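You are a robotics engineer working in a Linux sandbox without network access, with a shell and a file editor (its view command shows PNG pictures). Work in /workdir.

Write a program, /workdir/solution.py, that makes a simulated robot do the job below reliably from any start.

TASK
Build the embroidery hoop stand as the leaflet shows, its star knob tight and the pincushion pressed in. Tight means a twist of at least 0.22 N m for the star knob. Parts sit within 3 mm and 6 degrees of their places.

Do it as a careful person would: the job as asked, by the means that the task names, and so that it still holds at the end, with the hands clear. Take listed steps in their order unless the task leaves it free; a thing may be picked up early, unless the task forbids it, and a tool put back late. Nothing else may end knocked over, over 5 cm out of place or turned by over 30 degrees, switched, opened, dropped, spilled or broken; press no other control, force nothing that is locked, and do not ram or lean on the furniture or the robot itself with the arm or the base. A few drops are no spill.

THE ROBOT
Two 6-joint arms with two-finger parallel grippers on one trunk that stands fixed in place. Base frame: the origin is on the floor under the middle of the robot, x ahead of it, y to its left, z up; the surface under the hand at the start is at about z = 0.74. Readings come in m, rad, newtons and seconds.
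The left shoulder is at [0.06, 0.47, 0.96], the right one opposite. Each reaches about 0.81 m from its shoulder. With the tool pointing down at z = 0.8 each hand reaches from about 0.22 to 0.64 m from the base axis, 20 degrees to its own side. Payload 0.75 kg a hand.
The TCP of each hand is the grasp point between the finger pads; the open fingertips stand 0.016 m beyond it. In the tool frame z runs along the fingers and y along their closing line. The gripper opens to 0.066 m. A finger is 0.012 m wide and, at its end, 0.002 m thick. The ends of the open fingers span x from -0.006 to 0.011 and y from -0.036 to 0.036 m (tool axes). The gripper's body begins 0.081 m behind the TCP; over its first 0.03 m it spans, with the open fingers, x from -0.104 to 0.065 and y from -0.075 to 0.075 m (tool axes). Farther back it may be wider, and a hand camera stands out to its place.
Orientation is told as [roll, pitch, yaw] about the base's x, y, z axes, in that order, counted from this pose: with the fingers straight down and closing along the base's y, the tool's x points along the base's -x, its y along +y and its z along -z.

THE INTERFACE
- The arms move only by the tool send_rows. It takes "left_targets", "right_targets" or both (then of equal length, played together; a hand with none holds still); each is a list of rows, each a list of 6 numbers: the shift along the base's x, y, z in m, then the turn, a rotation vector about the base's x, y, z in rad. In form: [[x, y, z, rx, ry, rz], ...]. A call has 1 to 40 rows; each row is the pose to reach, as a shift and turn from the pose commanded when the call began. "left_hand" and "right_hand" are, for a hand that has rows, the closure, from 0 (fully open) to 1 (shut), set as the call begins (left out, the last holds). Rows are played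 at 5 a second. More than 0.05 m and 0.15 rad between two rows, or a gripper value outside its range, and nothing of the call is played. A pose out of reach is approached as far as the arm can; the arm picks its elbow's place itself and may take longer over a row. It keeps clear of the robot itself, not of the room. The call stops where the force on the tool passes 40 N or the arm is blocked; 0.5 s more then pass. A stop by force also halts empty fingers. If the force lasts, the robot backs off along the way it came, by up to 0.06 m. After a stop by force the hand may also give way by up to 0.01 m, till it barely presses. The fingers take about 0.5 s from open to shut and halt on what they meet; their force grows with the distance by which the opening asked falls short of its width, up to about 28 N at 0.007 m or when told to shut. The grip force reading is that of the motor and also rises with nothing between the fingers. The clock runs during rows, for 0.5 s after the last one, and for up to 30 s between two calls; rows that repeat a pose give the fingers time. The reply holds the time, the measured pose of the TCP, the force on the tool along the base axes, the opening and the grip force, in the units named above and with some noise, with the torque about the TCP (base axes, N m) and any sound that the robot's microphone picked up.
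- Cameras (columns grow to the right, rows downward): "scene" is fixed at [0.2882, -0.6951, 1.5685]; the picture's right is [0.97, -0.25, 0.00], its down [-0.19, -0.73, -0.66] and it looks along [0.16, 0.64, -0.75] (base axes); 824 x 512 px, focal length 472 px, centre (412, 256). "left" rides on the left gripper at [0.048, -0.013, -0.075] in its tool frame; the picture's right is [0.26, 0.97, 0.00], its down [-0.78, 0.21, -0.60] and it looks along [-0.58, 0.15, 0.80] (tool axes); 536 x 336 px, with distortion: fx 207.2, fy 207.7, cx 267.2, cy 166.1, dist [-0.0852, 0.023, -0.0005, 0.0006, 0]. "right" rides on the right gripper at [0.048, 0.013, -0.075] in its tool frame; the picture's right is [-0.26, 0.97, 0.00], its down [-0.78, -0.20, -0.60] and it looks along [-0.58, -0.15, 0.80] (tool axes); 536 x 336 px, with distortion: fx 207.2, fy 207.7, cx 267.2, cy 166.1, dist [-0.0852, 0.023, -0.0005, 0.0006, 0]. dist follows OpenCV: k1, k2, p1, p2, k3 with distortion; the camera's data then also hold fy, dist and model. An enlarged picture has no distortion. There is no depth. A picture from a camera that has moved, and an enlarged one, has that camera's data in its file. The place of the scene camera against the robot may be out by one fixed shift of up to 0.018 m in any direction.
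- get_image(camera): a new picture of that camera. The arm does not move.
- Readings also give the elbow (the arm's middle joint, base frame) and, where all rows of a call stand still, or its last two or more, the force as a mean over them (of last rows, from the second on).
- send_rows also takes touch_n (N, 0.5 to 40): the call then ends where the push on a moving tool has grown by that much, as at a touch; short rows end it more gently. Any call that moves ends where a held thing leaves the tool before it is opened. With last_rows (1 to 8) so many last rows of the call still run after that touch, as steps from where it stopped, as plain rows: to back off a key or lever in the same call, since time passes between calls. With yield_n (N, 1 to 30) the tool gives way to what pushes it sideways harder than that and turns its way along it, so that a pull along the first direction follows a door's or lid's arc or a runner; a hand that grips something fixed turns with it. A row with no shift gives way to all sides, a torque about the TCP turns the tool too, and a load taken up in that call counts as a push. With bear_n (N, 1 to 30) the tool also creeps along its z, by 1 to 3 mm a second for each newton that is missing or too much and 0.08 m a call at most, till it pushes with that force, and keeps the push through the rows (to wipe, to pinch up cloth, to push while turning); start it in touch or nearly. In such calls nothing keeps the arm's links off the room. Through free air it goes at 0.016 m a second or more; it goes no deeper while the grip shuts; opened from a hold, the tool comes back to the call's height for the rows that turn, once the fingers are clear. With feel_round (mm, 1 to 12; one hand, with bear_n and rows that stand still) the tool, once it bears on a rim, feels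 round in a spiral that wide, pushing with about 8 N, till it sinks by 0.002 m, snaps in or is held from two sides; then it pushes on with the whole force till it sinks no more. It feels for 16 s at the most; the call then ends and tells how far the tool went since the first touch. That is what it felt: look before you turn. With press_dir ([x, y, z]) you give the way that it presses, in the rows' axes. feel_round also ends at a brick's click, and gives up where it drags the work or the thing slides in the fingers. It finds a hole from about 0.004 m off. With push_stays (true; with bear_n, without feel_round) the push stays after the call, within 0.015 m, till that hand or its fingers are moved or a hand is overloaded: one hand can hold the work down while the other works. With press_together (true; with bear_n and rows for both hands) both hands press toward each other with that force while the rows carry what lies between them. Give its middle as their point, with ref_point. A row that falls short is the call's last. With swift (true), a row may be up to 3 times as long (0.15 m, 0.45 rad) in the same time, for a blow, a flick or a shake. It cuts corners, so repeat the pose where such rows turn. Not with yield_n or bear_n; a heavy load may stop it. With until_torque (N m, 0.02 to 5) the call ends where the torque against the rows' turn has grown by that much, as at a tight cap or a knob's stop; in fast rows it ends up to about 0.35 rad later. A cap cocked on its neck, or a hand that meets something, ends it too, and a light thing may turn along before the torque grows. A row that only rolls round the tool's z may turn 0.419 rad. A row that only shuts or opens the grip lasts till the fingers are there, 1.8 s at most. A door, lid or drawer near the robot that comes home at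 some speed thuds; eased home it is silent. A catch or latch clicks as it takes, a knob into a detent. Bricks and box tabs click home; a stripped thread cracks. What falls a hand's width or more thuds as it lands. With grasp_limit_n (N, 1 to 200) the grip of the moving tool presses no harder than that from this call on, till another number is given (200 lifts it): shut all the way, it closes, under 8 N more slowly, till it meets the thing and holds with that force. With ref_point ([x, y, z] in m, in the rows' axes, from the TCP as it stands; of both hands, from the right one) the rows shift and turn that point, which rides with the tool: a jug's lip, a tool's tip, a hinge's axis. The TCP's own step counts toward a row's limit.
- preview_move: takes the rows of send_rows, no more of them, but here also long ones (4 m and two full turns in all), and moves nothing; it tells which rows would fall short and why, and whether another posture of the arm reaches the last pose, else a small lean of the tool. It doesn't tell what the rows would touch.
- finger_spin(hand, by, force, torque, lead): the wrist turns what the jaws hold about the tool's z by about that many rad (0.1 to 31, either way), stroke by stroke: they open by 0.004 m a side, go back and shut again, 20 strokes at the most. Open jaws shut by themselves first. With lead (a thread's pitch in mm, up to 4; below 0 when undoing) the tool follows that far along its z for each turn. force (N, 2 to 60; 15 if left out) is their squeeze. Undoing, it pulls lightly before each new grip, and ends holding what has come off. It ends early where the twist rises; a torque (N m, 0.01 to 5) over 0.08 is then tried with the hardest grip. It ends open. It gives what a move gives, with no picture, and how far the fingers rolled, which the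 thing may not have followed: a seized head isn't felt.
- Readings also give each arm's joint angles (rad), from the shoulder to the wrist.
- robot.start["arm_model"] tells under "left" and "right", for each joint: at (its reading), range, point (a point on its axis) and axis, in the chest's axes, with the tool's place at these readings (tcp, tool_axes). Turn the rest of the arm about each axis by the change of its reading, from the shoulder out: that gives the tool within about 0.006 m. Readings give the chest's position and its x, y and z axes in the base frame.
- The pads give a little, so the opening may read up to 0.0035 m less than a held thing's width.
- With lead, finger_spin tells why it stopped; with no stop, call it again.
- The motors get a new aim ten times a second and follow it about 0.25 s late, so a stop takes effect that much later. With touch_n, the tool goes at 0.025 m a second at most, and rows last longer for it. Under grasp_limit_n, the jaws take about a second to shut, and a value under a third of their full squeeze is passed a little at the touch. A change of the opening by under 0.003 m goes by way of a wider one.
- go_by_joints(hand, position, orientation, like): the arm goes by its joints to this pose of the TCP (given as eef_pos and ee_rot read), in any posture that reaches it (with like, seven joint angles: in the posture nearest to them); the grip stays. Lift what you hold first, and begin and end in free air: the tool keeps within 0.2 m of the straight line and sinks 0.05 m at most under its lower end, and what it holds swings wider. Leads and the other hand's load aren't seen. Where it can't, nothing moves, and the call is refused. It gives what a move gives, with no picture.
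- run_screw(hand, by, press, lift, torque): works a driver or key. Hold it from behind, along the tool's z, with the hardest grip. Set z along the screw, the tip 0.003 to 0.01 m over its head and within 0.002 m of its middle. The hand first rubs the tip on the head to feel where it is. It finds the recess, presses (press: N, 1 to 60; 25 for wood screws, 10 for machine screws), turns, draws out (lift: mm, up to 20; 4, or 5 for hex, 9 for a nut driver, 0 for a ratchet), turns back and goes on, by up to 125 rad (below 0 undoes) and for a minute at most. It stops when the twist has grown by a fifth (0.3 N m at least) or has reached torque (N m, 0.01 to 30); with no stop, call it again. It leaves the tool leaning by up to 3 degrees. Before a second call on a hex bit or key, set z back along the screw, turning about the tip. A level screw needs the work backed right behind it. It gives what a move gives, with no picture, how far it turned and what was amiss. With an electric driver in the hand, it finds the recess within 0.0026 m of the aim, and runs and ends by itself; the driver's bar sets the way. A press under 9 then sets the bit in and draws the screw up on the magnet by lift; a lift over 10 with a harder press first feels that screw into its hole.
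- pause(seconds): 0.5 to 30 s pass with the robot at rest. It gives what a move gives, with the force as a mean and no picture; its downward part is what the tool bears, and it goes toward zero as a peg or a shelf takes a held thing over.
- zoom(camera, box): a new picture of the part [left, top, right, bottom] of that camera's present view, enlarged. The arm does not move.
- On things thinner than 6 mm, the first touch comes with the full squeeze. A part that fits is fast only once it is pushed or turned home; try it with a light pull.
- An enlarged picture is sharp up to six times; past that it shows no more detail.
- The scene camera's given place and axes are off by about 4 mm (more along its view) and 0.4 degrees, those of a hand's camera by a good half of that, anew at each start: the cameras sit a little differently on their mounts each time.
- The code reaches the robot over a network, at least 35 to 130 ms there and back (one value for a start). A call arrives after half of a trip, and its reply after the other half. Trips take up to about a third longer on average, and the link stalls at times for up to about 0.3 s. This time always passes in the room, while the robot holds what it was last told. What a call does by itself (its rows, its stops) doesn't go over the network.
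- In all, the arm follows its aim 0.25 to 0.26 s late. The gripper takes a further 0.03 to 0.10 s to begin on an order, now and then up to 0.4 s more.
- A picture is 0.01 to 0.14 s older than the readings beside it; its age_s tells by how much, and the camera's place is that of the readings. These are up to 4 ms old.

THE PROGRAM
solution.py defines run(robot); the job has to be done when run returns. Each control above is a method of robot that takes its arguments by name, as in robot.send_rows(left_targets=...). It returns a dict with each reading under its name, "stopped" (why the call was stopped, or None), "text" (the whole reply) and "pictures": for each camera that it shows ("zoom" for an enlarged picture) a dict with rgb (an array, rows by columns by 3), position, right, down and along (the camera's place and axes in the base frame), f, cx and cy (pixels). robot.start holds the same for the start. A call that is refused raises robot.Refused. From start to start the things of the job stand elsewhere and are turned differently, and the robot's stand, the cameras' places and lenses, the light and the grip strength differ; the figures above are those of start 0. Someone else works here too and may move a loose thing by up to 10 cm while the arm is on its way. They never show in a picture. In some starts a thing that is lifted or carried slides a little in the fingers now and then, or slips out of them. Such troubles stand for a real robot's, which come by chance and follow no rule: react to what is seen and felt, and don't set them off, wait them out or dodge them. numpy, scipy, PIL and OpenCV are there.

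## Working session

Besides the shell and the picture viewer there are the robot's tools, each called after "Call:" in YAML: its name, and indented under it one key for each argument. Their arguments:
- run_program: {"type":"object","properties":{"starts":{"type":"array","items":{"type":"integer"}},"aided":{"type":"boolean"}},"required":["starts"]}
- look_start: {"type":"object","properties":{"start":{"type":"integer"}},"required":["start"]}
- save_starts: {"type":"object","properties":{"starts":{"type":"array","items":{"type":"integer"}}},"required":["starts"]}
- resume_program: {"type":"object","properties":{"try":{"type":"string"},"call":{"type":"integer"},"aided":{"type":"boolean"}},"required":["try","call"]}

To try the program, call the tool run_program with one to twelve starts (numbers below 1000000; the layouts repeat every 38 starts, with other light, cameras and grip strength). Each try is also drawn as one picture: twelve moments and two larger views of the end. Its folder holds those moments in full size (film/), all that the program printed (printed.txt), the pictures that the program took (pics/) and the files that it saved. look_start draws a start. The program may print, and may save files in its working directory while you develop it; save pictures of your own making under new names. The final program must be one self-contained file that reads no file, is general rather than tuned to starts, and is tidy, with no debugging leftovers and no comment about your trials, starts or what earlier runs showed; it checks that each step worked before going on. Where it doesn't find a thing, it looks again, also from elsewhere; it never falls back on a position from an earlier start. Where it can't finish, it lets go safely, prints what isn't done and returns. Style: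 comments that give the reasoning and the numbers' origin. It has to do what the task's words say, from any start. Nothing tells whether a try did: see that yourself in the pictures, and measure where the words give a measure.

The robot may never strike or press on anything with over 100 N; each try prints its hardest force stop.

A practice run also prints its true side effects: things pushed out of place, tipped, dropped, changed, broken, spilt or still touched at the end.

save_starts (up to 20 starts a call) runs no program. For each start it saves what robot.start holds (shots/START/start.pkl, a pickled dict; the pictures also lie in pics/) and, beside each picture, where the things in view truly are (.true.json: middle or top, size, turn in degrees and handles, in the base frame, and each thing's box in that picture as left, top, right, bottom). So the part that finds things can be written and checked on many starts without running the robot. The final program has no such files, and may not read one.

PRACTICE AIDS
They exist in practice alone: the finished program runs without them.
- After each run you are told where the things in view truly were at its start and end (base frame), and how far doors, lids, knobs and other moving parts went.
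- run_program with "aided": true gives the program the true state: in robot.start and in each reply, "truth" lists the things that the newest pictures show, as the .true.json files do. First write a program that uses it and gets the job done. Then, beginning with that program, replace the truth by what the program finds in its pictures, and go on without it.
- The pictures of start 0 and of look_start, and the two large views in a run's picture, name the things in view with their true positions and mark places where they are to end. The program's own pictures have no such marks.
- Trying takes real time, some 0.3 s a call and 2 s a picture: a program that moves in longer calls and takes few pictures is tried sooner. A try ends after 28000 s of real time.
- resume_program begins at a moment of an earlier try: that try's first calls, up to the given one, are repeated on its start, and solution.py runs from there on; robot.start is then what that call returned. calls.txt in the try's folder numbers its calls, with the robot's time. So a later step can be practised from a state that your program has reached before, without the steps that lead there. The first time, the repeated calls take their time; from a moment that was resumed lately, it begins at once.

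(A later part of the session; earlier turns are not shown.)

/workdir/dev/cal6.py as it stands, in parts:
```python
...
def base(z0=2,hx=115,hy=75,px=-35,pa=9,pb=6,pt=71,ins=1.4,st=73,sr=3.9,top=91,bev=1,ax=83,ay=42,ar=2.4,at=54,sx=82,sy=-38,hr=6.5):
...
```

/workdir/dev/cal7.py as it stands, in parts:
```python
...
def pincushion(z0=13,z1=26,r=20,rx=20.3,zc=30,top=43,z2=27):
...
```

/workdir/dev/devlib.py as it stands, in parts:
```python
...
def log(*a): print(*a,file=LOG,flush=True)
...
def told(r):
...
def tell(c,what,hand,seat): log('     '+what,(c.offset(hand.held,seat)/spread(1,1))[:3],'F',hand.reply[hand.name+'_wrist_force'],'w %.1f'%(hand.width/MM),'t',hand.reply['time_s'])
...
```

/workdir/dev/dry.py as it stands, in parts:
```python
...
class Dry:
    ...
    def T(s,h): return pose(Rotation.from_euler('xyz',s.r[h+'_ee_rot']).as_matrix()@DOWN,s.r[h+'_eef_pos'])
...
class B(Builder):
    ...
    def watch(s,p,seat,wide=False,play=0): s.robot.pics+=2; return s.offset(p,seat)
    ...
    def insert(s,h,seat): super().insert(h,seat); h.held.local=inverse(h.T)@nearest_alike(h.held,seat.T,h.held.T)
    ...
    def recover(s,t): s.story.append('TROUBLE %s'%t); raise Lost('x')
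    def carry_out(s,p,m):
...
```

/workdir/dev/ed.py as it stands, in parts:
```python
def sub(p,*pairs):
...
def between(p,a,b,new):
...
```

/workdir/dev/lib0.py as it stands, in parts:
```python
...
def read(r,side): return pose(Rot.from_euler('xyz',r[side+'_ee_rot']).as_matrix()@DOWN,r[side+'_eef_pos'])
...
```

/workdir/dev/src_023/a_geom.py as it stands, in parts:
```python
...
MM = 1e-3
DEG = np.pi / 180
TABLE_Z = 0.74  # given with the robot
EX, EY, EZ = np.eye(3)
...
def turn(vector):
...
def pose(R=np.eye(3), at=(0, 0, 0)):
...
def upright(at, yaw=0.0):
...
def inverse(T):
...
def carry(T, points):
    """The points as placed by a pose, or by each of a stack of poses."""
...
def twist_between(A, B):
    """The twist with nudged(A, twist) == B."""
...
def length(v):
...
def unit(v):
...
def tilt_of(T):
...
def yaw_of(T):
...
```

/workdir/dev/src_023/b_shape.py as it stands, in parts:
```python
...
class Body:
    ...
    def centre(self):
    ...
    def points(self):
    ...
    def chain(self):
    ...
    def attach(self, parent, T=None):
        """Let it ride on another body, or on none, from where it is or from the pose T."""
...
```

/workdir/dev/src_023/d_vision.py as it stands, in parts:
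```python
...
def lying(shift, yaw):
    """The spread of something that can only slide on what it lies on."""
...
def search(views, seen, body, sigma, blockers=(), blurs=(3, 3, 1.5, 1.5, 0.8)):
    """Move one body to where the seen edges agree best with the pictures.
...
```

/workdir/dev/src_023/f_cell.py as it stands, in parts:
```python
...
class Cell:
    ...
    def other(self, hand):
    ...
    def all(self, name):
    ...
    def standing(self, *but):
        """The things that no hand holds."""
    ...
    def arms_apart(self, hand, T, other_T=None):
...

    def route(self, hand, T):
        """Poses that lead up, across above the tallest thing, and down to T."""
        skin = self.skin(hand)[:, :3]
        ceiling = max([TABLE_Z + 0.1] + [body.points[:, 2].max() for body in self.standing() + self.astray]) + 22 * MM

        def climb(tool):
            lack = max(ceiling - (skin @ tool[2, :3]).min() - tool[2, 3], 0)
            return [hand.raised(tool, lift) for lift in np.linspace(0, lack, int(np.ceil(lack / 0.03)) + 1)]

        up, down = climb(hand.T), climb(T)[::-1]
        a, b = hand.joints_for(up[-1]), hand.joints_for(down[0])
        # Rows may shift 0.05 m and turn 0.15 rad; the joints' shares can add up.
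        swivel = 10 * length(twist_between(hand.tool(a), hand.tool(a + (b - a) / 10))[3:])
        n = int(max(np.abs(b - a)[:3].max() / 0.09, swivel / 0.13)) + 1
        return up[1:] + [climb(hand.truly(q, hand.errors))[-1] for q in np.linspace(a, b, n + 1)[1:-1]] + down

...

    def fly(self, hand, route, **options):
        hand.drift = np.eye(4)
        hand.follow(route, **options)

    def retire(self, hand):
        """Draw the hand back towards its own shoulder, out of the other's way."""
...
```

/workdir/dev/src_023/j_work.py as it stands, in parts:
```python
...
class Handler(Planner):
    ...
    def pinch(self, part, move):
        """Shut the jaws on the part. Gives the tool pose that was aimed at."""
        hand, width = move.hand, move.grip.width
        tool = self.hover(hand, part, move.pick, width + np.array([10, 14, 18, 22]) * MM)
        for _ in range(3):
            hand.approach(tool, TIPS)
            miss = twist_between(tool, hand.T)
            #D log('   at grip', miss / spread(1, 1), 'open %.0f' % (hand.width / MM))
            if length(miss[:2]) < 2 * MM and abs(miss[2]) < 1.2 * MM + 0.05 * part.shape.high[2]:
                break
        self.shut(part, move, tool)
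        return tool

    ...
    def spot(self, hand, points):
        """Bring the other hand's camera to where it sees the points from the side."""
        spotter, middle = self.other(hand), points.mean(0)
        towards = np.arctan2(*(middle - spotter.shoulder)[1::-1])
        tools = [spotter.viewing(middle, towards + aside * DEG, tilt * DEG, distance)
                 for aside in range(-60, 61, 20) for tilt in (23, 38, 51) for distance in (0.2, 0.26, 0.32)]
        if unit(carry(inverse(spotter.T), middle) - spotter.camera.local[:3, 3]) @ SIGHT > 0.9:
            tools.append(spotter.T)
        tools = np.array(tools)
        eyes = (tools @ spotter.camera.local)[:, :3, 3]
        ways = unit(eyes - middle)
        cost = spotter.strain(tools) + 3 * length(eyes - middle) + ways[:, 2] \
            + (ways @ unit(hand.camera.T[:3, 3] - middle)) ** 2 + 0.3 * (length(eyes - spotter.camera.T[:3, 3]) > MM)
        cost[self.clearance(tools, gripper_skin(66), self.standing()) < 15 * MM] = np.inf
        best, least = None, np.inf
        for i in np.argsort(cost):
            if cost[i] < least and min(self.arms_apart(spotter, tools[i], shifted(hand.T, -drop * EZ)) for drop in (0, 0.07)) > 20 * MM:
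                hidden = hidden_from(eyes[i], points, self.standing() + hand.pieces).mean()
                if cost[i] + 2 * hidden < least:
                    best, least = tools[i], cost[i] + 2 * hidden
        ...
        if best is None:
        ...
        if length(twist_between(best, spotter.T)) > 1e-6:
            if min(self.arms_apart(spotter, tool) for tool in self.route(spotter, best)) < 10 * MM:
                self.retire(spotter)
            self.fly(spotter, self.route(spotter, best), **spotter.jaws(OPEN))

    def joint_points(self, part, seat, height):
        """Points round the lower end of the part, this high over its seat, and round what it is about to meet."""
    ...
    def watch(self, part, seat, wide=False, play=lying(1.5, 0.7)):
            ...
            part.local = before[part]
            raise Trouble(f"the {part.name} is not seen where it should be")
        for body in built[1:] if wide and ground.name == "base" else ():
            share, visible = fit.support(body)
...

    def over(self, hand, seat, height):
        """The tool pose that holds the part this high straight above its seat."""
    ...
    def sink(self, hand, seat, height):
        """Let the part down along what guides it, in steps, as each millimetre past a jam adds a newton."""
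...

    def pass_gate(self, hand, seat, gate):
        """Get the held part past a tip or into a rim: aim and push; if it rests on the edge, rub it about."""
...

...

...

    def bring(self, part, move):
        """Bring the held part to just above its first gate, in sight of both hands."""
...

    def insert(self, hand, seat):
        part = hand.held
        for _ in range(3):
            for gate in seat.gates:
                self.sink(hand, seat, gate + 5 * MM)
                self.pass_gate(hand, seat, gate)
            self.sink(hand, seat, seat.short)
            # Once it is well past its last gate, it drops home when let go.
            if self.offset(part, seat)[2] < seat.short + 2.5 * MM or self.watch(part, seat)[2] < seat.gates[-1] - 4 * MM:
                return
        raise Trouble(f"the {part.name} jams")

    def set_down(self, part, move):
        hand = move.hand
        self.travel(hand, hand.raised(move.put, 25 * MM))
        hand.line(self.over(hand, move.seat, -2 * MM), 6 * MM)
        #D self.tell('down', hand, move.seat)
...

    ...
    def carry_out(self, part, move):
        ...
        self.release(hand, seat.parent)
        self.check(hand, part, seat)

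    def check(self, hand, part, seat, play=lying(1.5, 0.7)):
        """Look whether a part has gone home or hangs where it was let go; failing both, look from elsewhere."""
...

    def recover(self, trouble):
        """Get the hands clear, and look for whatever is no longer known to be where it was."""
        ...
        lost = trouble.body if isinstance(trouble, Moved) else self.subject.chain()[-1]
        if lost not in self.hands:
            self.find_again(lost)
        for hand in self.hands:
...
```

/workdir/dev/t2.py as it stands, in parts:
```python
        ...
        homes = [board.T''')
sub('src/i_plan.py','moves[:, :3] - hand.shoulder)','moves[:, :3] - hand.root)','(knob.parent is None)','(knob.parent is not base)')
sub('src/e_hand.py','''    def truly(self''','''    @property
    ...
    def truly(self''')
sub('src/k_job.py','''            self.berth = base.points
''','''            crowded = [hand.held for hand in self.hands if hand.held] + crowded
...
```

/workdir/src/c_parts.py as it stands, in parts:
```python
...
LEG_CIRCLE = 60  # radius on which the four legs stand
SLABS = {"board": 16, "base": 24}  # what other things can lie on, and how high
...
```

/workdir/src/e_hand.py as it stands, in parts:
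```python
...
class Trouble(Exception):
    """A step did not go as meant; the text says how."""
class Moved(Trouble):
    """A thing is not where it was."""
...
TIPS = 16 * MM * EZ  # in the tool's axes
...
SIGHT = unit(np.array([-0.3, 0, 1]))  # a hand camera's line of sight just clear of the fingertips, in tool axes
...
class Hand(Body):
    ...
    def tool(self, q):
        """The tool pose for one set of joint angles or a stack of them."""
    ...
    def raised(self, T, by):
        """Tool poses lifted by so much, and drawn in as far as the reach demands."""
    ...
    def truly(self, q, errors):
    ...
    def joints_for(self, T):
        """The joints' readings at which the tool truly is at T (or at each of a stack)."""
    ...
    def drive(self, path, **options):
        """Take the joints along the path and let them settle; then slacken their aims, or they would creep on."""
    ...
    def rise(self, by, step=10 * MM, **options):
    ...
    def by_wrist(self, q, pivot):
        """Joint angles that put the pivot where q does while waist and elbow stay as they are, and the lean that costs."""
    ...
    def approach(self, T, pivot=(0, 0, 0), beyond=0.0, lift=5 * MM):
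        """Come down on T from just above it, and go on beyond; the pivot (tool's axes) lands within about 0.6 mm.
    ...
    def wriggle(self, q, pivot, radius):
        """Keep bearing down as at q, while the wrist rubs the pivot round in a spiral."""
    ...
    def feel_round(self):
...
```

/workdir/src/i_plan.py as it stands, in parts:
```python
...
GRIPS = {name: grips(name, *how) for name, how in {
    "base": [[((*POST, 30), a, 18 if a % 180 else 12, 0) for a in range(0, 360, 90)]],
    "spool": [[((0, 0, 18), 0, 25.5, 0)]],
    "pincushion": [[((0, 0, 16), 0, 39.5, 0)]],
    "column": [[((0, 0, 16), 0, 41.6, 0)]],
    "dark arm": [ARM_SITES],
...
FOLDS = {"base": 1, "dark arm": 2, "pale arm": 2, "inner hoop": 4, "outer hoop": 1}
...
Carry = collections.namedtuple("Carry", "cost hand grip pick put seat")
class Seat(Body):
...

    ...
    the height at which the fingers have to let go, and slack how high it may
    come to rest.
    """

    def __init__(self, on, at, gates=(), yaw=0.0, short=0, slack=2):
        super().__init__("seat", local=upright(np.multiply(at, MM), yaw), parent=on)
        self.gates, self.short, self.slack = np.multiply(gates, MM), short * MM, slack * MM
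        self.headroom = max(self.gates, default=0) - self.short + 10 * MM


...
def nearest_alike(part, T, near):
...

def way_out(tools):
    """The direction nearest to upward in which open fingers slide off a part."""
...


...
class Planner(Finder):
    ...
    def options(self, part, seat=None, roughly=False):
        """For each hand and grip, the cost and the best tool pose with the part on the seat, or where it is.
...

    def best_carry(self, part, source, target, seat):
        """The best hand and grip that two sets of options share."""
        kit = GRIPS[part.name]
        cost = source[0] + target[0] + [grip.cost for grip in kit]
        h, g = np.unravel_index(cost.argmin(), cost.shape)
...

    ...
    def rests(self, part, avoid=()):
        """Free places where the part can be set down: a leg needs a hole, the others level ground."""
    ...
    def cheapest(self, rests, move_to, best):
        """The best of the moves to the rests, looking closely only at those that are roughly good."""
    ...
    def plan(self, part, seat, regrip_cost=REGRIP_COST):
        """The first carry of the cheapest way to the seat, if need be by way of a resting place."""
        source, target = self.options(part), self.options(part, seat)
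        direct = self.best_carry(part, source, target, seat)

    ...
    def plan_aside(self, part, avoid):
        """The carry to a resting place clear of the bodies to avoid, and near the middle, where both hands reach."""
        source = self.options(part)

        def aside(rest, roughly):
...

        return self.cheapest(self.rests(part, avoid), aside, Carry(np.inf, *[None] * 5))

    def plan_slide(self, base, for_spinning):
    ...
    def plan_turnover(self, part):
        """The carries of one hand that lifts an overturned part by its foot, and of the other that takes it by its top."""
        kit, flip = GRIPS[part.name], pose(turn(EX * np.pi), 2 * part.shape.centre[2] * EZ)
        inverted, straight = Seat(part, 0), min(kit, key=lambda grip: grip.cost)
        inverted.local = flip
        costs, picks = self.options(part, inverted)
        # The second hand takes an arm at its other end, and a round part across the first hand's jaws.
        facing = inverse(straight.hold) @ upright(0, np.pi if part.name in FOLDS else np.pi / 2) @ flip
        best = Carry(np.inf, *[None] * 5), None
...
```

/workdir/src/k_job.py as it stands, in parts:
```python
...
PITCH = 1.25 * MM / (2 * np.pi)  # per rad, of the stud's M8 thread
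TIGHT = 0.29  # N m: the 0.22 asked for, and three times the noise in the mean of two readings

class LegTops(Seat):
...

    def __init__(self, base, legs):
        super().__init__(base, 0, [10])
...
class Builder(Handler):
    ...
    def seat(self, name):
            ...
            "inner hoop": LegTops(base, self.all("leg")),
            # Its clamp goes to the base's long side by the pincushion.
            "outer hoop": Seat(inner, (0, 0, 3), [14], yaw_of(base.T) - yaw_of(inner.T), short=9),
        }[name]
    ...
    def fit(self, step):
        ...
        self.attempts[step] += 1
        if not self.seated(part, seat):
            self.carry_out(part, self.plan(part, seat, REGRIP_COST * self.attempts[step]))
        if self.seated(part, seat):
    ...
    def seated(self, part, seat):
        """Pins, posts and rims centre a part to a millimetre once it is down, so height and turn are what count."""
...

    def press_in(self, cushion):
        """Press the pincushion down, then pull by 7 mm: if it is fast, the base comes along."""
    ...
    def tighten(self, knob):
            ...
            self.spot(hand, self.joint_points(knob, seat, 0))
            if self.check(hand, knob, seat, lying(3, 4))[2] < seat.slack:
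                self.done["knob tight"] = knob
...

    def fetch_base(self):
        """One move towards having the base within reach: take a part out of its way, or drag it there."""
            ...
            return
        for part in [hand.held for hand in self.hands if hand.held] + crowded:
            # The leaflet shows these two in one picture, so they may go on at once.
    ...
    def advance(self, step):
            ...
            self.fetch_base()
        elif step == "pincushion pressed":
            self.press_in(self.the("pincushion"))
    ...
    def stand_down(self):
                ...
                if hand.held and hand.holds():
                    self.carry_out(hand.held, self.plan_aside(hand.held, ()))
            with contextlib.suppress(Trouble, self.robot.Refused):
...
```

```bash
cd /workdir; for s in 4 8 9 10 14 15; do python dev/l.py 024_start$s . | grep -v "orient\|guess" | grep -B9 "do not get round" | cut -c1-150 | sed "s/^/$s /"; done; echo; python dev/l.py 024_start15 . | grep -v "orient\|guess\|approach" | grep -B22 -A22 "hoop jams" | cut -c1-130; echo;  python dev/l.py 024_start9 . | grep -v "orient\|guess\|approach" | grep -B34 "does not go on" | cut -c1-110
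```

```text
9  wriggle [.5 0 4.5] F [9.1 -10.5 -.9] w 38.7 t 186
9 v5 watch off [1.8 .2 4.8 -.4 -1.7 0] sup [.9 .7 .9 .8] slid .6
9  sink 0 [1.9 .3 1.7] F [-6.6 6.8 .6] w 38.7 t 188
9 v6 watch WIDE off [.6 .3 .7 .1 -1.4 0] sup [.9 .6 .8 .8] slid .1
9 slide [-.1 0 0 0 0 .2] cost 5.6 reach [.7 .6] []
9 == drag 1.6 right tilt 30 call 89 t 191.3
9 v7 glance base [77.1 205.8 79.9 162.9] drift [0 .2 -.1 -.1 0 0] moved [-.1 -.4 0 .1 0 -.1]
9  approach lean .2 after 0
9  at grip [.7 1.5 5.5 .2 -.2 .4] open 40
9 TROUBLE the fingers do not get round the base t 211.5
9 --
9 v92 watch WIDE off [-.3 .2 .1 -.1 -.1 .7] sup [.7 .7 .8 .7] slid .2
9 == carry outer hoop cost .6 right tilt 0 gates call 666 t 1240.7
9 v93 glance outer hoop [83.2 222.7 83.2 222.7] drift [.2 .2 -.4 -.1 .1 0] moved [-.5 -.4 0 .1 0 .1]
9  approach lean .3 after 0
9  at grip [.5 .8 2.8 .5 -.4 .2] open 29
9  approach lean .4 after 0
9  at grip [-.1 -.2 4.1 .4 -.3 -.1] open 29
9  approach lean .5 after 0
9  at grip [2.4 1 4.3 .6 -1 .2] open 29
9 TROUBLE the fingers do not get round the outer hoop t 1258

 peck 10 [.3 1.1 6] F [.5 .5 .7] w 6.2 t 1097.8
v77 watch off [1.6 1.1 7.1 4.8 -4.3 .6] sup [.7 .8 .7 .7] slid .4
 sink 0 [2.9 -.1 6.5] F [.6 -1.1 4.4] w 6.3 t 1101
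 sink wriggle [2.7 -1.2 6] F [1.4 -2.4 5.7] w 6.3 t 1105.5
 sink 0 [4.9 -3.7 7.1] F [4.5 -6.1 3.8] w 6.3 t 1107.4
 sink wriggle [3.5 -3.5 6.3] F [-1.1 .3 3.6] w 6.3 t 1112
v78 watch off [1.8 -2.2 7.8 4.1 -5.9 .5] sup [.8 .8 .7 .7] slid .5
 peck 10 [.9 -.3 10] F [.8 .3 2.7] w 6.3 t 1119.2
 wriggle [.4 -.2 7.5] F [1.9 -1.8 2.2] w 6.5 t 1123.7
v79 watch off [1.9 -1.1 11.2 -4 .2 1.5] sup [.7 .7 .7 .7] slid .1
 peck 10 [1 -.3 7.7] F [-1.7 2 -.2] w 5.8 t 1131.1
v80 watch off [1.6 .1 6.8 5.8 -4.3 0] sup [.7 .8 .7 .7] slid .1
 sink 0 [3.5 -1.9 6.4] F [.7 -1.9 4.6] w 5.8 t 1134.2
 sink wriggle [2.3 -2 5.6] F [-1.1 1.1 2.6] w 5.9 t 1138.7
 sink 0 [4.5 -4.5 6.8] F [1.6 -2.4 4.6] w 5.8 t 1140.3
 sink wriggle [4.4 -4.4 6.1] F [2.4 -4.9 5.1] w 5.8 t 1144.8
v81 watch off [2.4 -3.1 6.7 5.3 -4.6 -.4] sup [.7 .8 .7 .7] slid .3
 sink 0 [4 -5 7.3] F [-2.7 3.7 3.6] w 6.3 t 1147.8
 sink wriggle [4.8 -6.2 6.9] F [2.5 -2.6 5.3] w 6.3 t 1152.3
 sink 0 [6.7 -8.6 8.2] F [-2.1 2.1 4.1] w 6.2 t 1154.1
 sink wriggle [6.8 -9.4 7.5] F [0 -.2 4.6] w 6.3 t 1158.6
v82 watch off [6.5 -8.6 6.8 5.1 -4.8 1.8] sup [.8 .8 .7 .6] slid .1 LOW leg 16/20 LOW leg 28/33
TROUBLE the inner hoop jams t 1158.6
== carry inner hoop cost 3 left tilt 0 call 597 t 1165.3
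 down [2.1 -.6 2.2] F [-4.3 2.3 3.6] w 5.5 t 1175.4
== carry inner hoop cost .2 left tilt 0 gates call 601 t 1178.5
v83 glance inner hoop [78.4 409.7 78.4 409.7] drift [.2 -.2 -1.6 .1 .1 -.1] moved [-.2 .4 0 0 0 2.8]
 at grip [.3 .1 .6 .3 0 -.1] open 29
 gripped 6.3 of 7 [.3 .2 .7 .3 0 -.1] t 1189.2
 spot 1.3 [-.1 -.2 .1]
v84 watch WIDE off [-.1 -1.1 20.1 .7 .6 -.6] sup [.8 .7 .7 .7] slid .2
 hover [.5 -.2 13.6] F [2.3 -4.5 .3] w 6.3 t 1198.5
v85 watch off [.3 -.4 13.1 0 .2 0] sup [.8 .8 .7 .7] slid .2
 peck 10 [.2 .3 5] F [3.4 -3.4 .4] w 6.3 t 1202.3
v86 watch off [.4 .5 5.3 .8 .5 .1] sup [.8 .8 .7 .7] slid .4
 sink 0 [.8 .4 .3] F [.7 .4 -.6] w 6.3 t 1205.1
v87 watch WIDE off [.1 .2 0 .4 .1 .5] sup [.7 .7 .7 .7] slid .3
== carry outer hoop cost 5.3 right tilt 0 call 622 t 1208.2
v88 glance outer hoop [82 245.4 82 245.4] drift [.3 .1 -.7 -.1 .1 0] moved [-.7 -.1 0 0 0 .1]
 at grip [-.3 .2 2.1 0 .1 0] open 28
 at grip [.7 -.3 3.1 -.2 -.2 .2] open 28
 at grip [.3 .3 2.9 0 -.1 -.1] open 28
 gripped 5.4 of 6.2 [-.1 .3 3 0 0 -.1] t 1229.9
 down [.4 -.2 1.4] F [-1.4 -.8 4] w 4.8 t 1240.5
== carry outer hoop cost 1 right tilt 20 gates call 635 t 1243.4

== carry pale arm cost 1.6 left tilt 30 gates call 229 t 467.2
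v30 glance pale arm [84.8 132.7 84.8 132.7] drift [-.7 .4 0 0 .2 0] moved [.3 -.4 0 0 0 -.1]
 at grip [3.1 -.5 .3 .1 0 .1] open 54
 at grip [.6 -.2 -.6 0 .6 -.1] open 54
 gripped 30.9 of 32 [1.5 0 -.3 .1 .3 -.2] t 494.7
 spot 1.4 [.1 -.2 .1]
v31 watch WIDE off [-3 -2.6 40.4 .4 -.4 -.4] sup [.8 .8 .8 .7] slid .3
 hover [-.2 -.2 29.2] F [.6 -1.1 .1] w 30.9 t 505.1
v32 watch off [-.8 -.2 28.7 .1 -.2 -.1] sup [.7 .8 .8 .8] slid .4
 peck 24 [-1.7 1.9 18.2] F [-10.7 10.9 -.3] w 30.9 t 508.5
v33 watch off [-1.5 1.9 18.6 .9 .1 -.5] sup [.7 .8 .8 .8] slid .2
 peck 14 [-.7 1.4 11.5] F [-2.6 3.1 -.8] w 30.9 t 511.8
v34 watch off [-.8 1.3 11.1 .9 .2 .9] sup [.7 .8 .8 .8] slid .1
 peck 7 [2.7 -1.1 13.9] F [6.5 -5.8 3.9] w 30.9 t 517
 wriggle [4 -3.5 13.7] F [9.6 -9 4.4] w 30.9 t 521.4
v35 watch off [3.9 -2.5 13.5 .3 -3.8 .5] sup [.7 .8 .7 .6] slid .1
 peck 7 [3.5 -.7 14.5] F [-10.3 9.7 4.1] w 30.9 t 526.5
 wriggle [3.6 -1.8 14.8] F [-10.6 9.1 5] w 30.9 t 531
v36 watch off [3.7 -1.5 14.7 -.6 -.5 -1.2] sup [.8 .8 .6 .6] slid .2 LOW dark arm 46/288
 peck 7 [4.5 -1.5 14.7] F [4.8 -4.1 4.1] w 30.9 t 536.1
 wriggle [4.1 -1.2 14.8] F [-3.8 2.4 4.5] w 30.9 t 540.5
v37 watch off [4.1 -1.4 14.6 -.7 -.6 -.1] sup [.8 .8 .6 .6] slid .1 LOW dark arm 43/286
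 peck 7 [3.9 -1 15] F [-6.7 5.2 4.8] w 30.9 t 545.7
 wriggle [4.6 -2.4 14.7] F [10.5 -9.9 5.6] w 30.9 t 550.1
v38 watch off [4.8 -2.5 14.9 -1.7 -.9 .7] sup [.8 .8 .6 .6] slid 0 LOW dark arm 44/287
 peck 7 [3.6 -1.1 14.9] F [1 -.3 4.8] w 30.9 t 555.3
 wriggle [4.2 -1.6 14.9] F [-9 7.5 5.2] w 30.9 t 559.7
v39 watch off [4 -1.4 15 -1.1 .8 .2] sup [.8 .8 .6 .6] slid .2 LOW dark arm 41/282
 peck 7 [4.7 -1 14.4] F [9.3 -6.8 5.9] w 30.9 t 564.8
 wriggle [4.8 -1.5 14.4] F [1.8 -2.6 4.5] w 30.9 t 569.2
v40 watch off [4.7 -1.9 14.5 -1.1 -1.1 .7] sup [.8 .8 .6 .6] slid .2 LOW dark arm 41/282
 peck 7 [3 -.6 14.7] F [1.5 -1.5 4] w 30.9 t 572.8
 wriggle [4.5 -2.9 14.9] F [3.4 -5.2 3.9] w 30.9 t 577.2
v41 watch off [4.8 -2.6 14.8 -1.5 -1.2 .2] sup [.8 .8 .6 .6] slid 0 LOW dark arm 44/287
TROUBLE the pale arm does not go on t 577.2
```

```bash
cd /workdir; cat > /tmp/a.py <<'E'
import re,glob,numpy as np
for f in sorted(glob.glob('/workdir/runs/02[34]_start*/log.txt')):
    L=open(f).read().split('\n'); first=[];later=[];k=0
    for l in L:
        if 'glance' in l: k=0
        m=re.search(r'at grip \[(.*?)\] open',l)
        if m:
            v=np.array(m.group(1).split(),float); (later if k else first).append(v[:3]); k+=1
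    if first: print(f[14:26],len(first),np.mean(first,0).round(1),np.std(first,0).round(1),'min z',np.min(first,0)[2],len(later),later and np.mean(later,0).round(1),sum('slipped' in l for l in L),[l[12:30] for l in L if 'slipped' in l][:4])
E
python /tmp/a.py; grep -h VERDICT runs/024_start*/log.txt | cut -c1-250; cat dev/lib*.py | grep -n "class Spy" ; cat dev/build.sh; cat dev/dry.py
```

```text
023_start0/l 24 [ 0.4 -0.1  2. ] [0.6 0.6 1.2] min z -0.43 15 [ 0.3 -0.1  1.8] 1 ['pale arm has slipp']
023_start1/l 25 [0.3 0.  1.6] [0.5 0.7 1.2] min z -0.52 8 [-0.   0.   1.4] 0 []
023_start11/ 26 [ 0.3 -0.1  1.3] [0.7 0.5 1. ] min z -0.3 4 [ 0.5 -0.2  1.4] 0 []
023_start12/ 17 [ 0.3 -0.1  1.5] [0.5 0.7 1. ] min z -0.46 4 [0.1 0.1 0.3] 0 []
023_start13/ 25 [ 0.6 -0.4  1.7] [0.6 0.9 1.7] min z -0.47 15 [ 0.4 -0.4  1.8] 0 []
023_start17/ 23 [ 0.5 -0.2  1.5] [0.4 0.7 1.1] min z -0.94 4 [ 0.9 -0.8  2.8] 0 []
023_start2/l 28 [0.4 0.2 1.1] [0.4 0.4 1.3] min z -0.98 10 [0.5 0.4 2.4] 0 []
023_start3/l 23 [ 0.4 -0.1  1.9] [0.7 0.5 1.3] min z -1.86 16 [ 0.3 -0.4  1.3] 0 []
023_start5/l 24 [ 0.3 -0.1  1.5] [0.7 0.8 1.3] min z -0.44 6 [0.3 0.1 1.6] 0 []
023_start6/l 24 [ 0.3 -0.1  1.5] [0.6 0.7 1.4] min z -1.03 10 [0.2 0.  1.2] 0 []
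024_start10/ 23 [ 0.3 -0.3  1.4] [0.5 0.7 1.6] min z -0.96 10 [ 0.3 -0.2  2.3] 0 []
024_start14/ 26 [ 0.3 -0.1  1.4] [0.6 0.8 1.4] min z -0.8 10 [ 0.2 -0.1  1. ] 0 []
024_start15/ 27 [0.4 0.  1.5] [0.5 0.6 1.1] min z -0.84 10 [0.4 0.1 1.8] 1 ['outer hoop has sli']
024_start16/ 8 [0.2 0.3 2. ] [0.8 1.1 1. ] min z 0.53 6 [ 0.2 -0.2  2.6] 2 ['knob has slipped o', 'washer has slipped']
024_start4/l 24 [0.9 0.2 1.5] [0.6 0.8 0.8] min z 0.13 6 [ 0.6 -0.5  1.6] 1 ['inner hoop has sli']
024_start7/l 3 [ 1.  -0.5  1.4] [0.4 0.4 1. ] min z 0.68 0 [] 1 ['dark arm has slipp']
024_start8/l 23 [0.4 0.1 1.6] [0.6 0.7 1.1] min z -0.24 12 [ 0.5 -0.1  2.5] 0 []
024_start9/l 26 [0.5 0.2 1.7] [0.8 0.6 1.5] min z -0.2 11 [ 0.5 -0.   1.5] 0 []
VERDICT 13 colum 0.6; dark  0.6 yaw -3 tilt 0; pale  0.6 yaw -2 tilt 0; washe 0.6; spool 1.6; inner 0.8 yaw -3 tilt 0; outer 0.5 yaw -2 tilt 0; leg 2.9; leg 2.1; leg 3.3; leg 2.7; knob 0.6; pincu 0.9
VERDICT 13 colum 0.9; dark  0.3 yaw -2 tilt 0; pale  0.3 yaw -3 tilt 0; washe 0.3; spool 1.0; inner 891.4 yaw -27 tilt 0 BAD; outer 871.0 yaw 102 tilt 129 BAD; leg 3.3; leg 1.5; leg 2.1; leg 3.4 BAD; knob 0.3; pincu 0.6
VERDICT 13 colum 1.0; dark  0.1 yaw -3 tilt 0; pale  0.9 yaw -3 tilt 0; washe 0.9; spool 0.0; inner 1.1 yaw -3 tilt 0; outer 0.8; leg 3.2; leg 3.4; leg 4.1 BAD; leg 3.3; knob 1.3; pincu 0.3
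VERDICT 13 colum 1.1; dark  0.7; pale  0.7; washe 1.1; spool 1.3; inner 1.9; outer 2.5; leg 1.1; leg 2.1; leg 0.6; leg 1.3; knob 0.7; pincu 1.5
VERDICT 13 colum 1.2; dark  0.6 yaw -2 tilt 0; pale  0.6 yaw -2 tilt 0; washe 0.6; spool 0.6; inner 1.2 yaw -2 tilt 0; outer 1.2; leg 2.7; leg 2.4; leg 2.1; leg 1.6; knob 0.6; pincu 0.5
VERDICT 13 colum 0.9; dark  0.1 yaw -2 tilt 0; pale  0.1 yaw -3 tilt 0; washe 0.9; spool 0.8; inner 1.1 yaw -2 tilt 0; outer 1.6; leg 3.7 BAD; leg 2.8; leg 1.8; leg 2.9; knob 0.1; pincu 1.1
#!/bin/sh
# usage: build.sh [dev tail file]; lines marked "#D " are live in dev builds and dropped from the final one
cd /workdir
if [ -n "$1" ]; then cat src/*.py | sed 's/#D //' > solution.py; cat dev/devlib.py dev/$1 >> solution.py; else cat src/*.py | grep -v '#D ' > solution.py; fi
python -m py_compile solution.py && rm -rf __pycache__; date +%T
"""Kinematic dry run of the job on the true layouts (no physics, no pictures)."""
from top import *
import __main__, common
def bodies(s):
    out=[]
    tr=[t for t in truth(s) if t['name'] in KIND]
    for t in tr: out.append(true_body(t)); out[-1].t=t; out[-1].merit=1
    if s==16: out.append(Body('board',SHAPES['board'],upright((.49,-.30,TABLE_Z),-np.pi/2))); out[-1].t=dict(tilt=0)
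    boards=[b for b in out if b.name=='board']
    for b in out:
        if b.t['tilt']>3:
            best=None; bd=min(boards,key=lambda x:length(x.centre-b.centre)); P=b.shape.points
            for a in np.arange(0,360,3)*DEG:
                R=turn(heading(a)*b.t['tilt']*DEG)@b.T[:3,:3]; Q=P@R.T
                at=np.array(b.t['centre'])-R@b.shape.centre; at[2]=TABLE_Z-Q[:,2].min()
                d=bd.distance(Q+at).min()
                if best is None or d>best[0]: best=d,pose(R,at)
            b.local=best[1]
    return out
class Dry:
    class Refused(Exception): pass
    def __init__(s,start):
        s.start=pickle.load(open(f'/workdir/shots/{start}/start.pkl','rb')); s.r=dict(s.start,stopped=None,text='twist'); s.calls=s.pics=s.t=0
    def T(s,h): return pose(Rotation.from_euler('xyz',s.r[h+'_ee_rot']).as_matrix()@DOWN,s.r[h+'_eef_pos'])
    def send_rows(s,**k):
        s.r=dict(s.r); s.calls+=1
        for h in ('left','right'):
            if h+'_targets' in k:
                rows=np.array(k[h+'_targets']); T=nudged(s.T(h),rows[-1]); s.r['time_s']+=.2*len(rows)+.6
                s.r[h+'_eef_pos']=T[:3,3]; s.r[h+'_ee_rot']=Rotation.from_matrix(T[:3,:3]@DOWN).as_euler('xyz')
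                q=s.hands[h=='right'].joints(T); g=1 if h=='right' else -1; s.r[h+'_joint angles']=[g*q[0],q[1]-.1955,0,q[2]+.1955,g*q[3],q[4],g*q[5]]
                if h+'_hand' in k: s.r[h+'_gripper_width']=OPEN*(1-k[h+'_hand']) if k[h+'_hand']<1 else s.width
        return s.r
    def go_by_joints(s,**k): return s.r
    finger_spin=pause=go_by_joints
Hand.aim=lambda s,q,way=0: s.tool(q)
class B(Builder):
    def glance(s,h,p): s.robot.pics+=1
    def watch(s,p,seat,wide=False,play=0): s.robot.pics+=2; return s.offset(p,seat)
    def shut(s,p,m,T): s.robot.width=m.grip.width; super().shut(p,m,T); s.robot.width=0
    def find_again(s,b): b.local=upright((*b.centre[:2],TABLE_Z),yaw_of(b.T)); s.story.append('SHOVE')
    def insert(s,h,seat): super().insert(h,seat); h.held.local=inverse(h.T)@nearest_alike(h.held,seat.T,h.held.T)
    def press_in(s,p): super().press_in(p); s.done['pincushion pressed']=p
    def stroke(s,h): h.twist(h.q,2.7,0); h.twist(h.q,2.7,0); return s.offset(s.the('knob'),s.seat('knob tight'))[2]<6.5*MM
    def tighten(s,*a): s.story.append('spin %.1f'%s.plan_spin(a[0]).cost); super().tighten(*a)
    def face(s,h,p): s.story.append('TURN '+p.name)
    def recover(s,t): s.story.append('TROUBLE %s'%t); raise Lost('x')
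    def carry_out(s,p,m):
        if m.hand: s.story.append('%s%s %s%.0f/%.0f'%(p.name[:6],'' if m.seat.parent and s.all('base')[0] in m.seat.chain() else '*',m.hand.name[0].upper(),tilt_of(m.grip.hold@pose(DOWN))/DEG,m.cost))
        return super().carry_out(p,m)
    def plan_slide(s,b,f):
        r=super().plan_slide(b,f); P=carry(r[0][-1].T,np.r_[POST,0]*MM); s.story.append('slide %s %s'%(twist_between(b.T,r[0][-1].T)[[0,1,5]],np.array([length((P-h.shoulder)[:2]) for h in s.hands]))); return r
if __name__=='__main__':
  for st in [int(a) for a in sys.argv[1:] if a!='-v']:
    r=Dry(st); r.width=0; c=B(r); r.hands=c.hands; c.story=[]; c.things=bodies(st); c.fence(); c.mark_leg_board(); t=time.time()
    c.brink=np.array([min(min(b.points[:,0].min() for b in c.things)-.003,np.mean([b.centre[0] for b in c.all('board')])-.19),0])
    try: c.build()
    except Lost as e: c.story.append('LOST '+str(e))
    print(st,'t=%.0f calls %d pics %d cpu %.0f:'%(r.r['time_s'],r.calls,r.pics,time.time()-t),', '.join(c.story),flush=True)
```

```bash
cd /workdir/dev; cp -r ../src src_024
cat > /tmp/e.py <<'E'
from ed import *
between('src/f_cell.py','    def route(self, hand, T):','    def fly(self','''    def leeway(self, hand, route):
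        """Below zero if the route comes within 20 mm of the other arm, unless the hand is that near already."""
        return min(self.arms_apart(hand, tool) for tool in route) - min(20 * MM, self.arms_apart(hand, hand.T) - 5 * MM)

    def route(self, hand, T):
        """Poses that lead up, across above the tallest thing, and down to T."""
        skin = self.skin(hand)[:, :3]
        ceiling = max([TABLE_Z + 0.1] + [body.points[:, 2].max() for body in self.standing() + self.astray]) + 22 * MM

        def climb(tool):
            lack = max(ceiling - (skin @ tool[2, :3]).min() - tool[2, 3], 0)
            return [hand.raised(tool, lift) for lift in np.linspace(0, lack, int(np.ceil(lack / 0.03)) + 1)]

        def across(a, b):
            # Rows may shift 0.05 m and turn 0.15 rad; the joints' shares can add up.
            swivel = 10 * length(twist_between(hand.tool(a), hand.tool(a + (b - a) / 10))[3:])
            n = int(max(np.abs(b - a)[:3].max() / 0.09, swivel / 0.13)) + 1
            return [climb(hand.truly(q, hand.errors))[-1] for q in np.linspace(a, b, n + 1)[1:]]

        up, down = climb(hand.T), climb(T)[::-1]
        a, b = hand.joints_for(up[-1]), hand.joints_for(down[0])
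        direct = up[1:] + across(a, b)[:-1] + down
        if self.leeway(hand, direct) > 0:
            return direct
        # Else the waist swings only while the arm is drawn in.
        drawn_in, reaching = sorted((a, b), key=lambda q: length((hand.tool(q)[:3, 3] - hand.shoulder)[:2]))
        corner = np.r_[reaching[0], drawn_in[1:]]
        return max(direct, up[1:] + across(a, corner) + across(corner, b)[:-1] + down, key=lambda way: self.leeway(hand, way))

    def travel(self, hand, T, **options):
        if self.leeway(hand, self.route(hand, T)) < 0:
            self.retire(self.other(hand))
        self.fly(hand, self.route(hand, T), **options)

''')
sub('src/j_work.py','''            if min(self.arms_apart(spotter, tool) for tool in self.route(spotter, best)) < 10 * MM:
''','''            if self.leeway(spotter, self.route(spotter, best)) < -10 * MM:
''','''        for _ in range(3):
            hand.approach(tool, TIPS)
            miss = twist_between(tool, hand.T)
''','''        beyond, slack = 0, min(1.2 * MM + 0.05 * np.ptp(part.points[:, 2]), 4 * MM)
        for _ in range(3):
            hand.approach(tool, TIPS, beyond)
            miss = twist_between(tool, hand.T)
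''','''            if length(miss[:2]) < 2 * MM and abs(miss[2]) < 1.2 * MM + 0.05 * part.shape.high[2]:
                break
''','''            if length(miss[:2]) < 2 * MM and abs(miss[2]) < slack:
                break
            beyond = np.clip(beyond + 0.5 * miss[2], 0, 3 * MM)
''','''            raise Trouble(f"the {part.name} is not seen where it should be")
''','''            raise Moved(part)
''')
between('src/j_work.py','    def pass_gate(self','    def bring(self','''    def next_gate(self, part, seat):
        """The highest gate that the part has not passed, if any."""
        offset = self.offset(part, seat)
        return next((gate for gate in seat.gates if offset[2] + seat.span * length(offset[3:5]) > gate - 2.2 * MM), None)

    def pass_gate(self, hand, seat, gate, lowest, feeling):
        """Try to get the held part past a tip or into a rim: aim and push; if it rests on the edge, rub it about."""
        part, mouth, height = hand.held, hand.held.local[:3, 3], gate - 0.5 * MM
        self.sink(hand, seat, gate + 5 * MM)
        pressing = hand.approach(self.over(hand, seat, height), mouth, beyond=min(height - lowest, 5 * MM))
        #D self.tell('peck %.1f' % (gate / MM), hand, seat)
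        if self.next_gate(part, seat) == gate:
            hand.wriggle(pressing, mouth, 3 * MM)
            #D self.tell('wriggle', hand, seat)
        if self.next_gate(part, seat) == gate and feeling and part.name not in FOLDS:  # its 8 N would swing those
            hand.feel_round()
            #D self.tell('felt', hand, seat); log(told(hand.reply))
        if length(self.watch(part, seat)[3:5]) > 2.5 * DEG and self.next_gate(part, seat) == gate:
            hand.rise(8 * MM, 4 * MM)  # pressed askew, it springs back part of the way
            self.watch(part, seat)

''')
between('src/j_work.py','    def insert(self','    def set_down(self','''    def insert(self, hand, seat):
        part, tries = hand.held, collections.Counter()
        while tries[None] < 3 and max(tries.values(), default=0) < 7:
            lowest = seat.short and seat.short + (hand.grip.hold - inverse(part.local))[2, 3]  # more if gripped deeper
            gate = self.next_gate(part, seat)
            tries[gate] += 1
            if gate:
                self.pass_gate(hand, seat, gate, lowest, tries[gate] % 2 == 0)
                continue
            self.sink(hand, seat, lowest)
            # Once it is well past its last gate, it drops home when let go.
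            if self.offset(part, seat)[2] < lowest + 2.5 * MM or self.watch(part, seat)[2] < seat.gates[-1] - 4 * MM:
                return
        raise Trouble(f"the {part.name} does not go on")

''')
between('src/j_work.py','    def check(self','    def recover(self','''    def check(self, part, seat, play=lying(1.5, 0.7)):
        """Look whether a part has gone home or hangs where it was let go; failing both, look from elsewhere."""
        home = nearest_alike(part, seat.T, part.T)
        for guess in (home, part.T):
            part.attach(seat.parent, guess)
            with contextlib.suppress(Trouble):
                return self.watch(part, seat, True, play)
        part.attach(seat.parent, home)
        return self.look_over(part, seat, 2 * play)

    def look_over(self, part, seat, play=lying(3, 1.4)):
        """Stand back with both hands, and look at a part on its seat and at all that is built."""
        part.attach(seat.parent)
        for hand in self.hands:
            self.spot(hand, self.joint_points(part, seat, 0))
        return self.watch(part, seat, True, play)

''')
sub('src/j_work.py','self.check(hand, part, seat)','self.check(part, seat)','''        if lost not in self.hands:
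''','''        if lost.chain()[-1] not in self.hands:
''','self.plan_aside(hand.held, ()))','self.plan_aside(hand.held, self.all("base")))',
'''        if unit(carry(inverse(spotter.T), middle) - spotter.camera.local[:3, 3]) @ SIGHT > 0.9:
''','''        sight = carry(inverse(spotter.T), middle) - spotter.camera.local[:3, 3]
        if sight @ SIGHT > max(0.9 * length(sight), 0.17):  # it may stay where it is
''')
sub('src/i_plan.py','''    come to rest.
    """

''','''    come to rest.
    """

    span = 0  # how far from the part's axis its gates lie, if one can catch without the others

''','''def way_out(tools):''','''def flip(part):
    """What turns the part end over end."""
    return pose(turn(EX * np.pi), 2 * part.shape.centre[2] * EZ)


def way_out(tools):''','''    def best_carry(self, part, source, target, seat):''','''    def pickings(self, part):
        """The options for taking a part; one with like ends that lies on its side can be stood on either."""

        def cost(local):
            part.local = local
            return (self.options(part)[0] + [grip.cost for grip in GRIPS[part.name]]).min()

        if part.name in ("spool", "column", "washer", "leg") and part.parent is None and tilt_of(part.T) > 55 * DEG:
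            part.local = min(part.local, part.local @ flip(part), key=cost)
        return self.options(part)

    def best_carry(self, part, source, target, seat):''','source, target = self.options(part), self.options(part, seat)','source, target = self.pickings(part), self.options(part, seat)',
'        source = self.options(part)\n','        source = self.pickings(part)\n',
'''        return self.cheapest(self.rests(part, avoid), aside, Carry(np.inf, *[None] * 5))
''','''        move = self.cheapest(self.rests(part, avoid), aside, Carry(np.inf, *[None] * 5))
        stuck = move.cost == np.inf and part.parent in self.hands  # from wherever it is put, it can be taken anew
        return self.plan_aside(part, ()) if stuck and avoid else move
''','''        kit, flip = GRIPS[part.name], pose(turn(EX * np.pi), 2 * part.shape.centre[2] * EZ)
''','''        kit = GRIPS[part.name]
''','inverted.local = flip','inverted.local = flip(part)','np.pi / 2) @ flip','np.pi / 2) @ flip(part)')
sub('src/k_job.py','''    def __init__(self, base, legs):''','''    span = LEG_CIRCLE * MM

    def __init__(self, base, legs):''','''            # Its clamp goes to the base's long side by the pincushion.
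''','''            # Its clamp goes to the base's long side by the pincushion. Let go any
            # lower, and the inner fingertip would wedge between the two hoops.
''','short=9)','short=10.5)','''        if not self.seated(part, seat):
            self.carry_out(''','''        if self.seated(part, seat):  # it has dropped home, or the last look was cut short
            self.look_over(part, seat)
        else:
            self.carry_out(''','self.check(hand, knob, seat,','self.check(knob, seat,','''    def press_in(self, cushion):''','''    def insert(self, hand, seat):
        super().insert(hand, seat)
        if hand.held.name == "pale arm":
            lack = HEAD_START - np.angle(np.exp(4j * (yaw_of(hand.held.T) - yaw_of(self.base.T)))) / 4
            hand.drive([hand.by_wrist(hand.joints_for(seat.T @ upright(0, lack) @ inverse(seat.T) @ hand.T), TIPS)[0]])
            #D self.tell('head start %.1f' % (lack / DEG), hand, seat)

    def press_in(self, cushion):''','''TIGHT = 0.29''','''HEAD_START = 2.3 * DEG  # of the arms' 3 degrees of play on the post, as the knob's last turn drags them back by that much
TIGHT = 0.29''','''    def fetch_base(self):''','''    def strays(self, step=""):
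        """The parts that are in a hand or lie loose on the base, but for those of this step."""
        loose = [part for part in self.things if part.parent is None and part.name not in SLABS
                 and (np.abs(carry(inverse(self.base.T), part.centre)) < self.base.shape.high)[:2].all()]
        return [part for part in [hand.held for hand in self.hands if hand.held] + loose if part.name not in step]

    def fetch_base(self):''','for part in [hand.held for hand in self.hands if hand.held] + crowded:','for part in self.strays() + crowded:',
'''        elif step == "pincushion pressed":''','''        elif strays := self.strays(step):
            self.carry_out(strays[0], self.plan_aside(strays[0], [self.base]))
        elif step == "pincushion pressed":''')
sub('dev/dry.py','super().insert(h,seat); h.held','Handler.insert(s,h,seat); h.held')
E
python /tmp/e.py 2>&1 || (cd /workdir/dev; PYTHONPATH=. python /tmp/e.py); cat devlib.py; cat dry.sh
```

```text
Traceback (most recent call last):
  File "/tmp/e.py", line 1, in <module>
    from ed import *
ModuleNotFoundError: No module named 'ed'
import pickle, time, traceback
np.set_printoptions(precision=2, suppress=True, linewidth=200)
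LOG=open('log.txt','a')
def log(*a): print(*a,file=LOG,flush=True)
NSHOW=[0]
def show(fit,views,label):
    ims=[]
    for view in views:
        m=(255*(view.rgb/255.)**.7).astype('uint8')
        for t in fit.traces:
            if t.view is not view: continue
            P,gap,cr=t.match(0.6); uv=view.project(P)[0]; k=max(1,int(1/max(np.median(t.share)*1.5,.1)))
            for (u,v),c in list(zip(uv,cr))[::k]: cv2.circle(m,(int((u-.5)*16),int((v-.5)*16)),10,(0,255,0) if c>.4 else (0,120,255),-1,cv2.LINE_AA,4)
        if view.camera.T[2,1]>0: m=m[::-1,::-1]
        ims.append(cv2.resize(m,(536,332)))
    if len(ims)>2: ims+=[0*ims[0]]*(len(ims)%2); m=np.vstack([np.hstack(ims[i:i+2]) for i in range(0,len(ims),2)])
    else: m=np.hstack(ims)
    NSHOW[0]+=1; cv2.imwrite('v%03d.jpg'%NSHOW[0],m[...,::-1],[cv2.IMWRITE_JPEG_QUALITY,92]); print('v%d'%NSHOW[0],end='',file=LOG)
KIND={'hoop stand base':'base','round column':'column','dark cross arm':'dark arm','pale cross arm':'pale arm','thick washer':'washer','rose cotton spool':'spool','lugged inner hoop':'inner hoop','dark outer hoop':'outer hoop','hoop leg':'leg','star knob':'knob','pincushion':'pincushion','hoop parts board':'board','leg parts board':'board'}
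def true_body(t):
    T=upright([t['centre'][0],t['centre'][1],t['foot_top_z'][0]],t['yaw']*DEG)
    if t['name']=='dark outer hoop': T=T@upright([0,-5.5*MM,0],np.pi)
    return Body(KIND[t['name']],SHAPES[KIND[t['name']]],T)
def dump(*a):
    with open('dump.pkl','ab') as f: pickle.dump(a,f)
import re
SEEN=collections.Counter()
def told(r):
    s=' | '.join(l for l in r['text'].splitlines() if not l.startswith(('left_','right_','chest','time_s'))); k=re.sub(r'[-\d.]+|left|right','',s); SEEN[k]+=1
    return s if SEEN[k]<5 else ''
TRUTH={}
class Spy:
    def __init__(s,r): s.r=r; s.n=0; s.calls=0; s.t=0; s.limit=1e9
    def __getattr__(s,k):
        if k not in ('send_rows','go_by_joints','finger_spin','pause','get_image'): return getattr(s.r,k)
        def f(**a):
            if s.t>s.limit: s.limit+=60; raise Lost('out of dev time')
            s.calls+=1; r=getattr(s.r,k)(**a); s.t=r.get('time_s',s.t); return r
        return f
    def zoom(s,**k):
        r=s.r.zoom(**k); s.n+=1; s.calls+=1; tr=[t for t in r.get('truth') or [] if t['name'] in KIND]
        for t in tr:
            if set(t)-{'name','centre','size','yaw','tilt','foot_top_z','box'} and SEEN[t['name']]<2: SEEN[t['name']]+=1; log('TRUTH',t)
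        dump('truth',s.calls,s.t,[(t['name'],t['centre'],t['yaw'],t['tilt']) for t in tr])
        for t in tr: TRUTH[t['name'],round(t['centre'][1]/.03) if t['name']=='hoop leg' else 0]=t
        return r
def tell(c,what,hand,seat): log('     '+what,(c.offset(hand.held,seat)/spread(1,1))[:3],'F',hand.reply[hand.name+'_wrist_force'],'w %.1f'%(hand.width/MM),'t',hand.reply['time_s'])
Cell.tell=tell
def report(c,views):
    log('brink',c.brink*1000,'views',len(views),'missing',c.missing(),'t',c.hands[1].reply['time_s'],time.strftime('%T'))
    if not TRUTH: return log('; '.join('%s %.2f %s %.0f'%(b.name,b.merit,(b.centre/MM).round(),tilt_of(b.T)/DEG) for b in c.things))
    near=lambda b,m: min([t for t in TRUTH.values() if KIND[t['name']]==b.name],key=lambda t:length((b.centre-m-t['centre'])[:2]))
    m=(c.things[0].centre-near(c.things[0],0)['centre'])*[1,1,0]
    A=np.array([b.centre for b in c.things]); B=np.array([near(b,m)['centre'] for b in c.things]); a,b=A@[1,1j,0],B@[1,1j,0]
    rot=(b[0]-b[1])/(a[0]-a[1]); e=(a-a[:2].mean())*rot/abs(rot)-(b-b[:2].mean()); E=np.c_[e.real,e.imag,(A-B)[:,2]*[x.name!='board' for x in c.things]]
    log('STOCK','; '.join('%s %.2f'%(b.name,b.merit)+' %s tilt %.0f/%d'%((e/MM).round(),tilt_of(b.T)/DEG,near(b,m)['tilt']) for b,e in zip(c.things,E) if b.merit<SURE or length(e)>3*MM or abs(tilt_of(b.T)/DEG-near(b,m)['tilt'])>2))
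import fcntl,ctypes,gc,os,resource
@contextlib.contextmanager
def slot(n=3):
    while True:
        for i in range(n):
            f=open('/tmp/slot%d_%d'%(os.getuid(),i),'w')
            try: fcntl.flock(f,fcntl.LOCK_EX|fcntl.LOCK_NB)
            except OSError: f.close(); continue
            try: yield
            finally: View.slopes.cache_clear(); gc.collect(); ctypes.CDLL('libc.so.6').malloc_trim(0); f.close()
            return
        os.system('sleep 3')
def verdict(c):
    for h in c.hands: c.unblock_scene(h,c.base.points)
    tr=c.robot.r.get_image(camera='scene').get('truth')
    if not tr: return
    tr=[t for t in tr if t['name'] in KIND]; b=[t for t in tr if KIND[t['name']]=='base'][0]; B=inverse(upright((*b['centre'][:2],0),b['yaw']*DEG)); out=[]
    want={'column':(*POST,782),'dark arm':(*POST,807),'pale arm':(*POST,807),'washer':(*POST,817),'spool':(*PIN,784),'pincushion':(*SOCKET,776),'knob':(*POST,830),'leg':(*POST,849),'inner hoop':(*POST,892),'outer hoop':(-35,-5.5,894)}
    for t in tr:
        k=KIND[t['name']]
        if k not in want: continue
        e=carry(B,t['centre'])/MM-want[k]
        if k=='leg': e=min((e-60*heading(a*np.pi/2) for a in range(4)),key=length)
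        st=360/FOLDS.get(k,1e6); y=(t['yaw']-b['yaw']-{'pale arm':90,'outer hoop':180}.get(k,0)+st/2)%st-st/2
        out.append('%s %.1f%s'%(k[:5],length(e),' yaw %.0f tilt %.0f'%(y,t['tilt']) if abs(y)>1.5 or t['tilt']>1 else '')+' BAD'*int(length(e)>3.4 or abs(y)>5))
    log('VERDICT',len(out),'; '.join(out))
cd /workdir/dev; export OMP_NUM_THREADS=1; (python dry.py 0 1 2 3 4 5 6 7 8 9 > /tmp/a 2>&1 &  python dry.py 10 11 12 13 14 15 16 17 18 19 > /tmp/b 2>&1; wait); cat /tmp/a /tmp/b | sed -E 's/, [a-z ]+ [LR][0-9]+\/[012]\b//g; s/calls [0-9]+ pics [0-9]+//'
```

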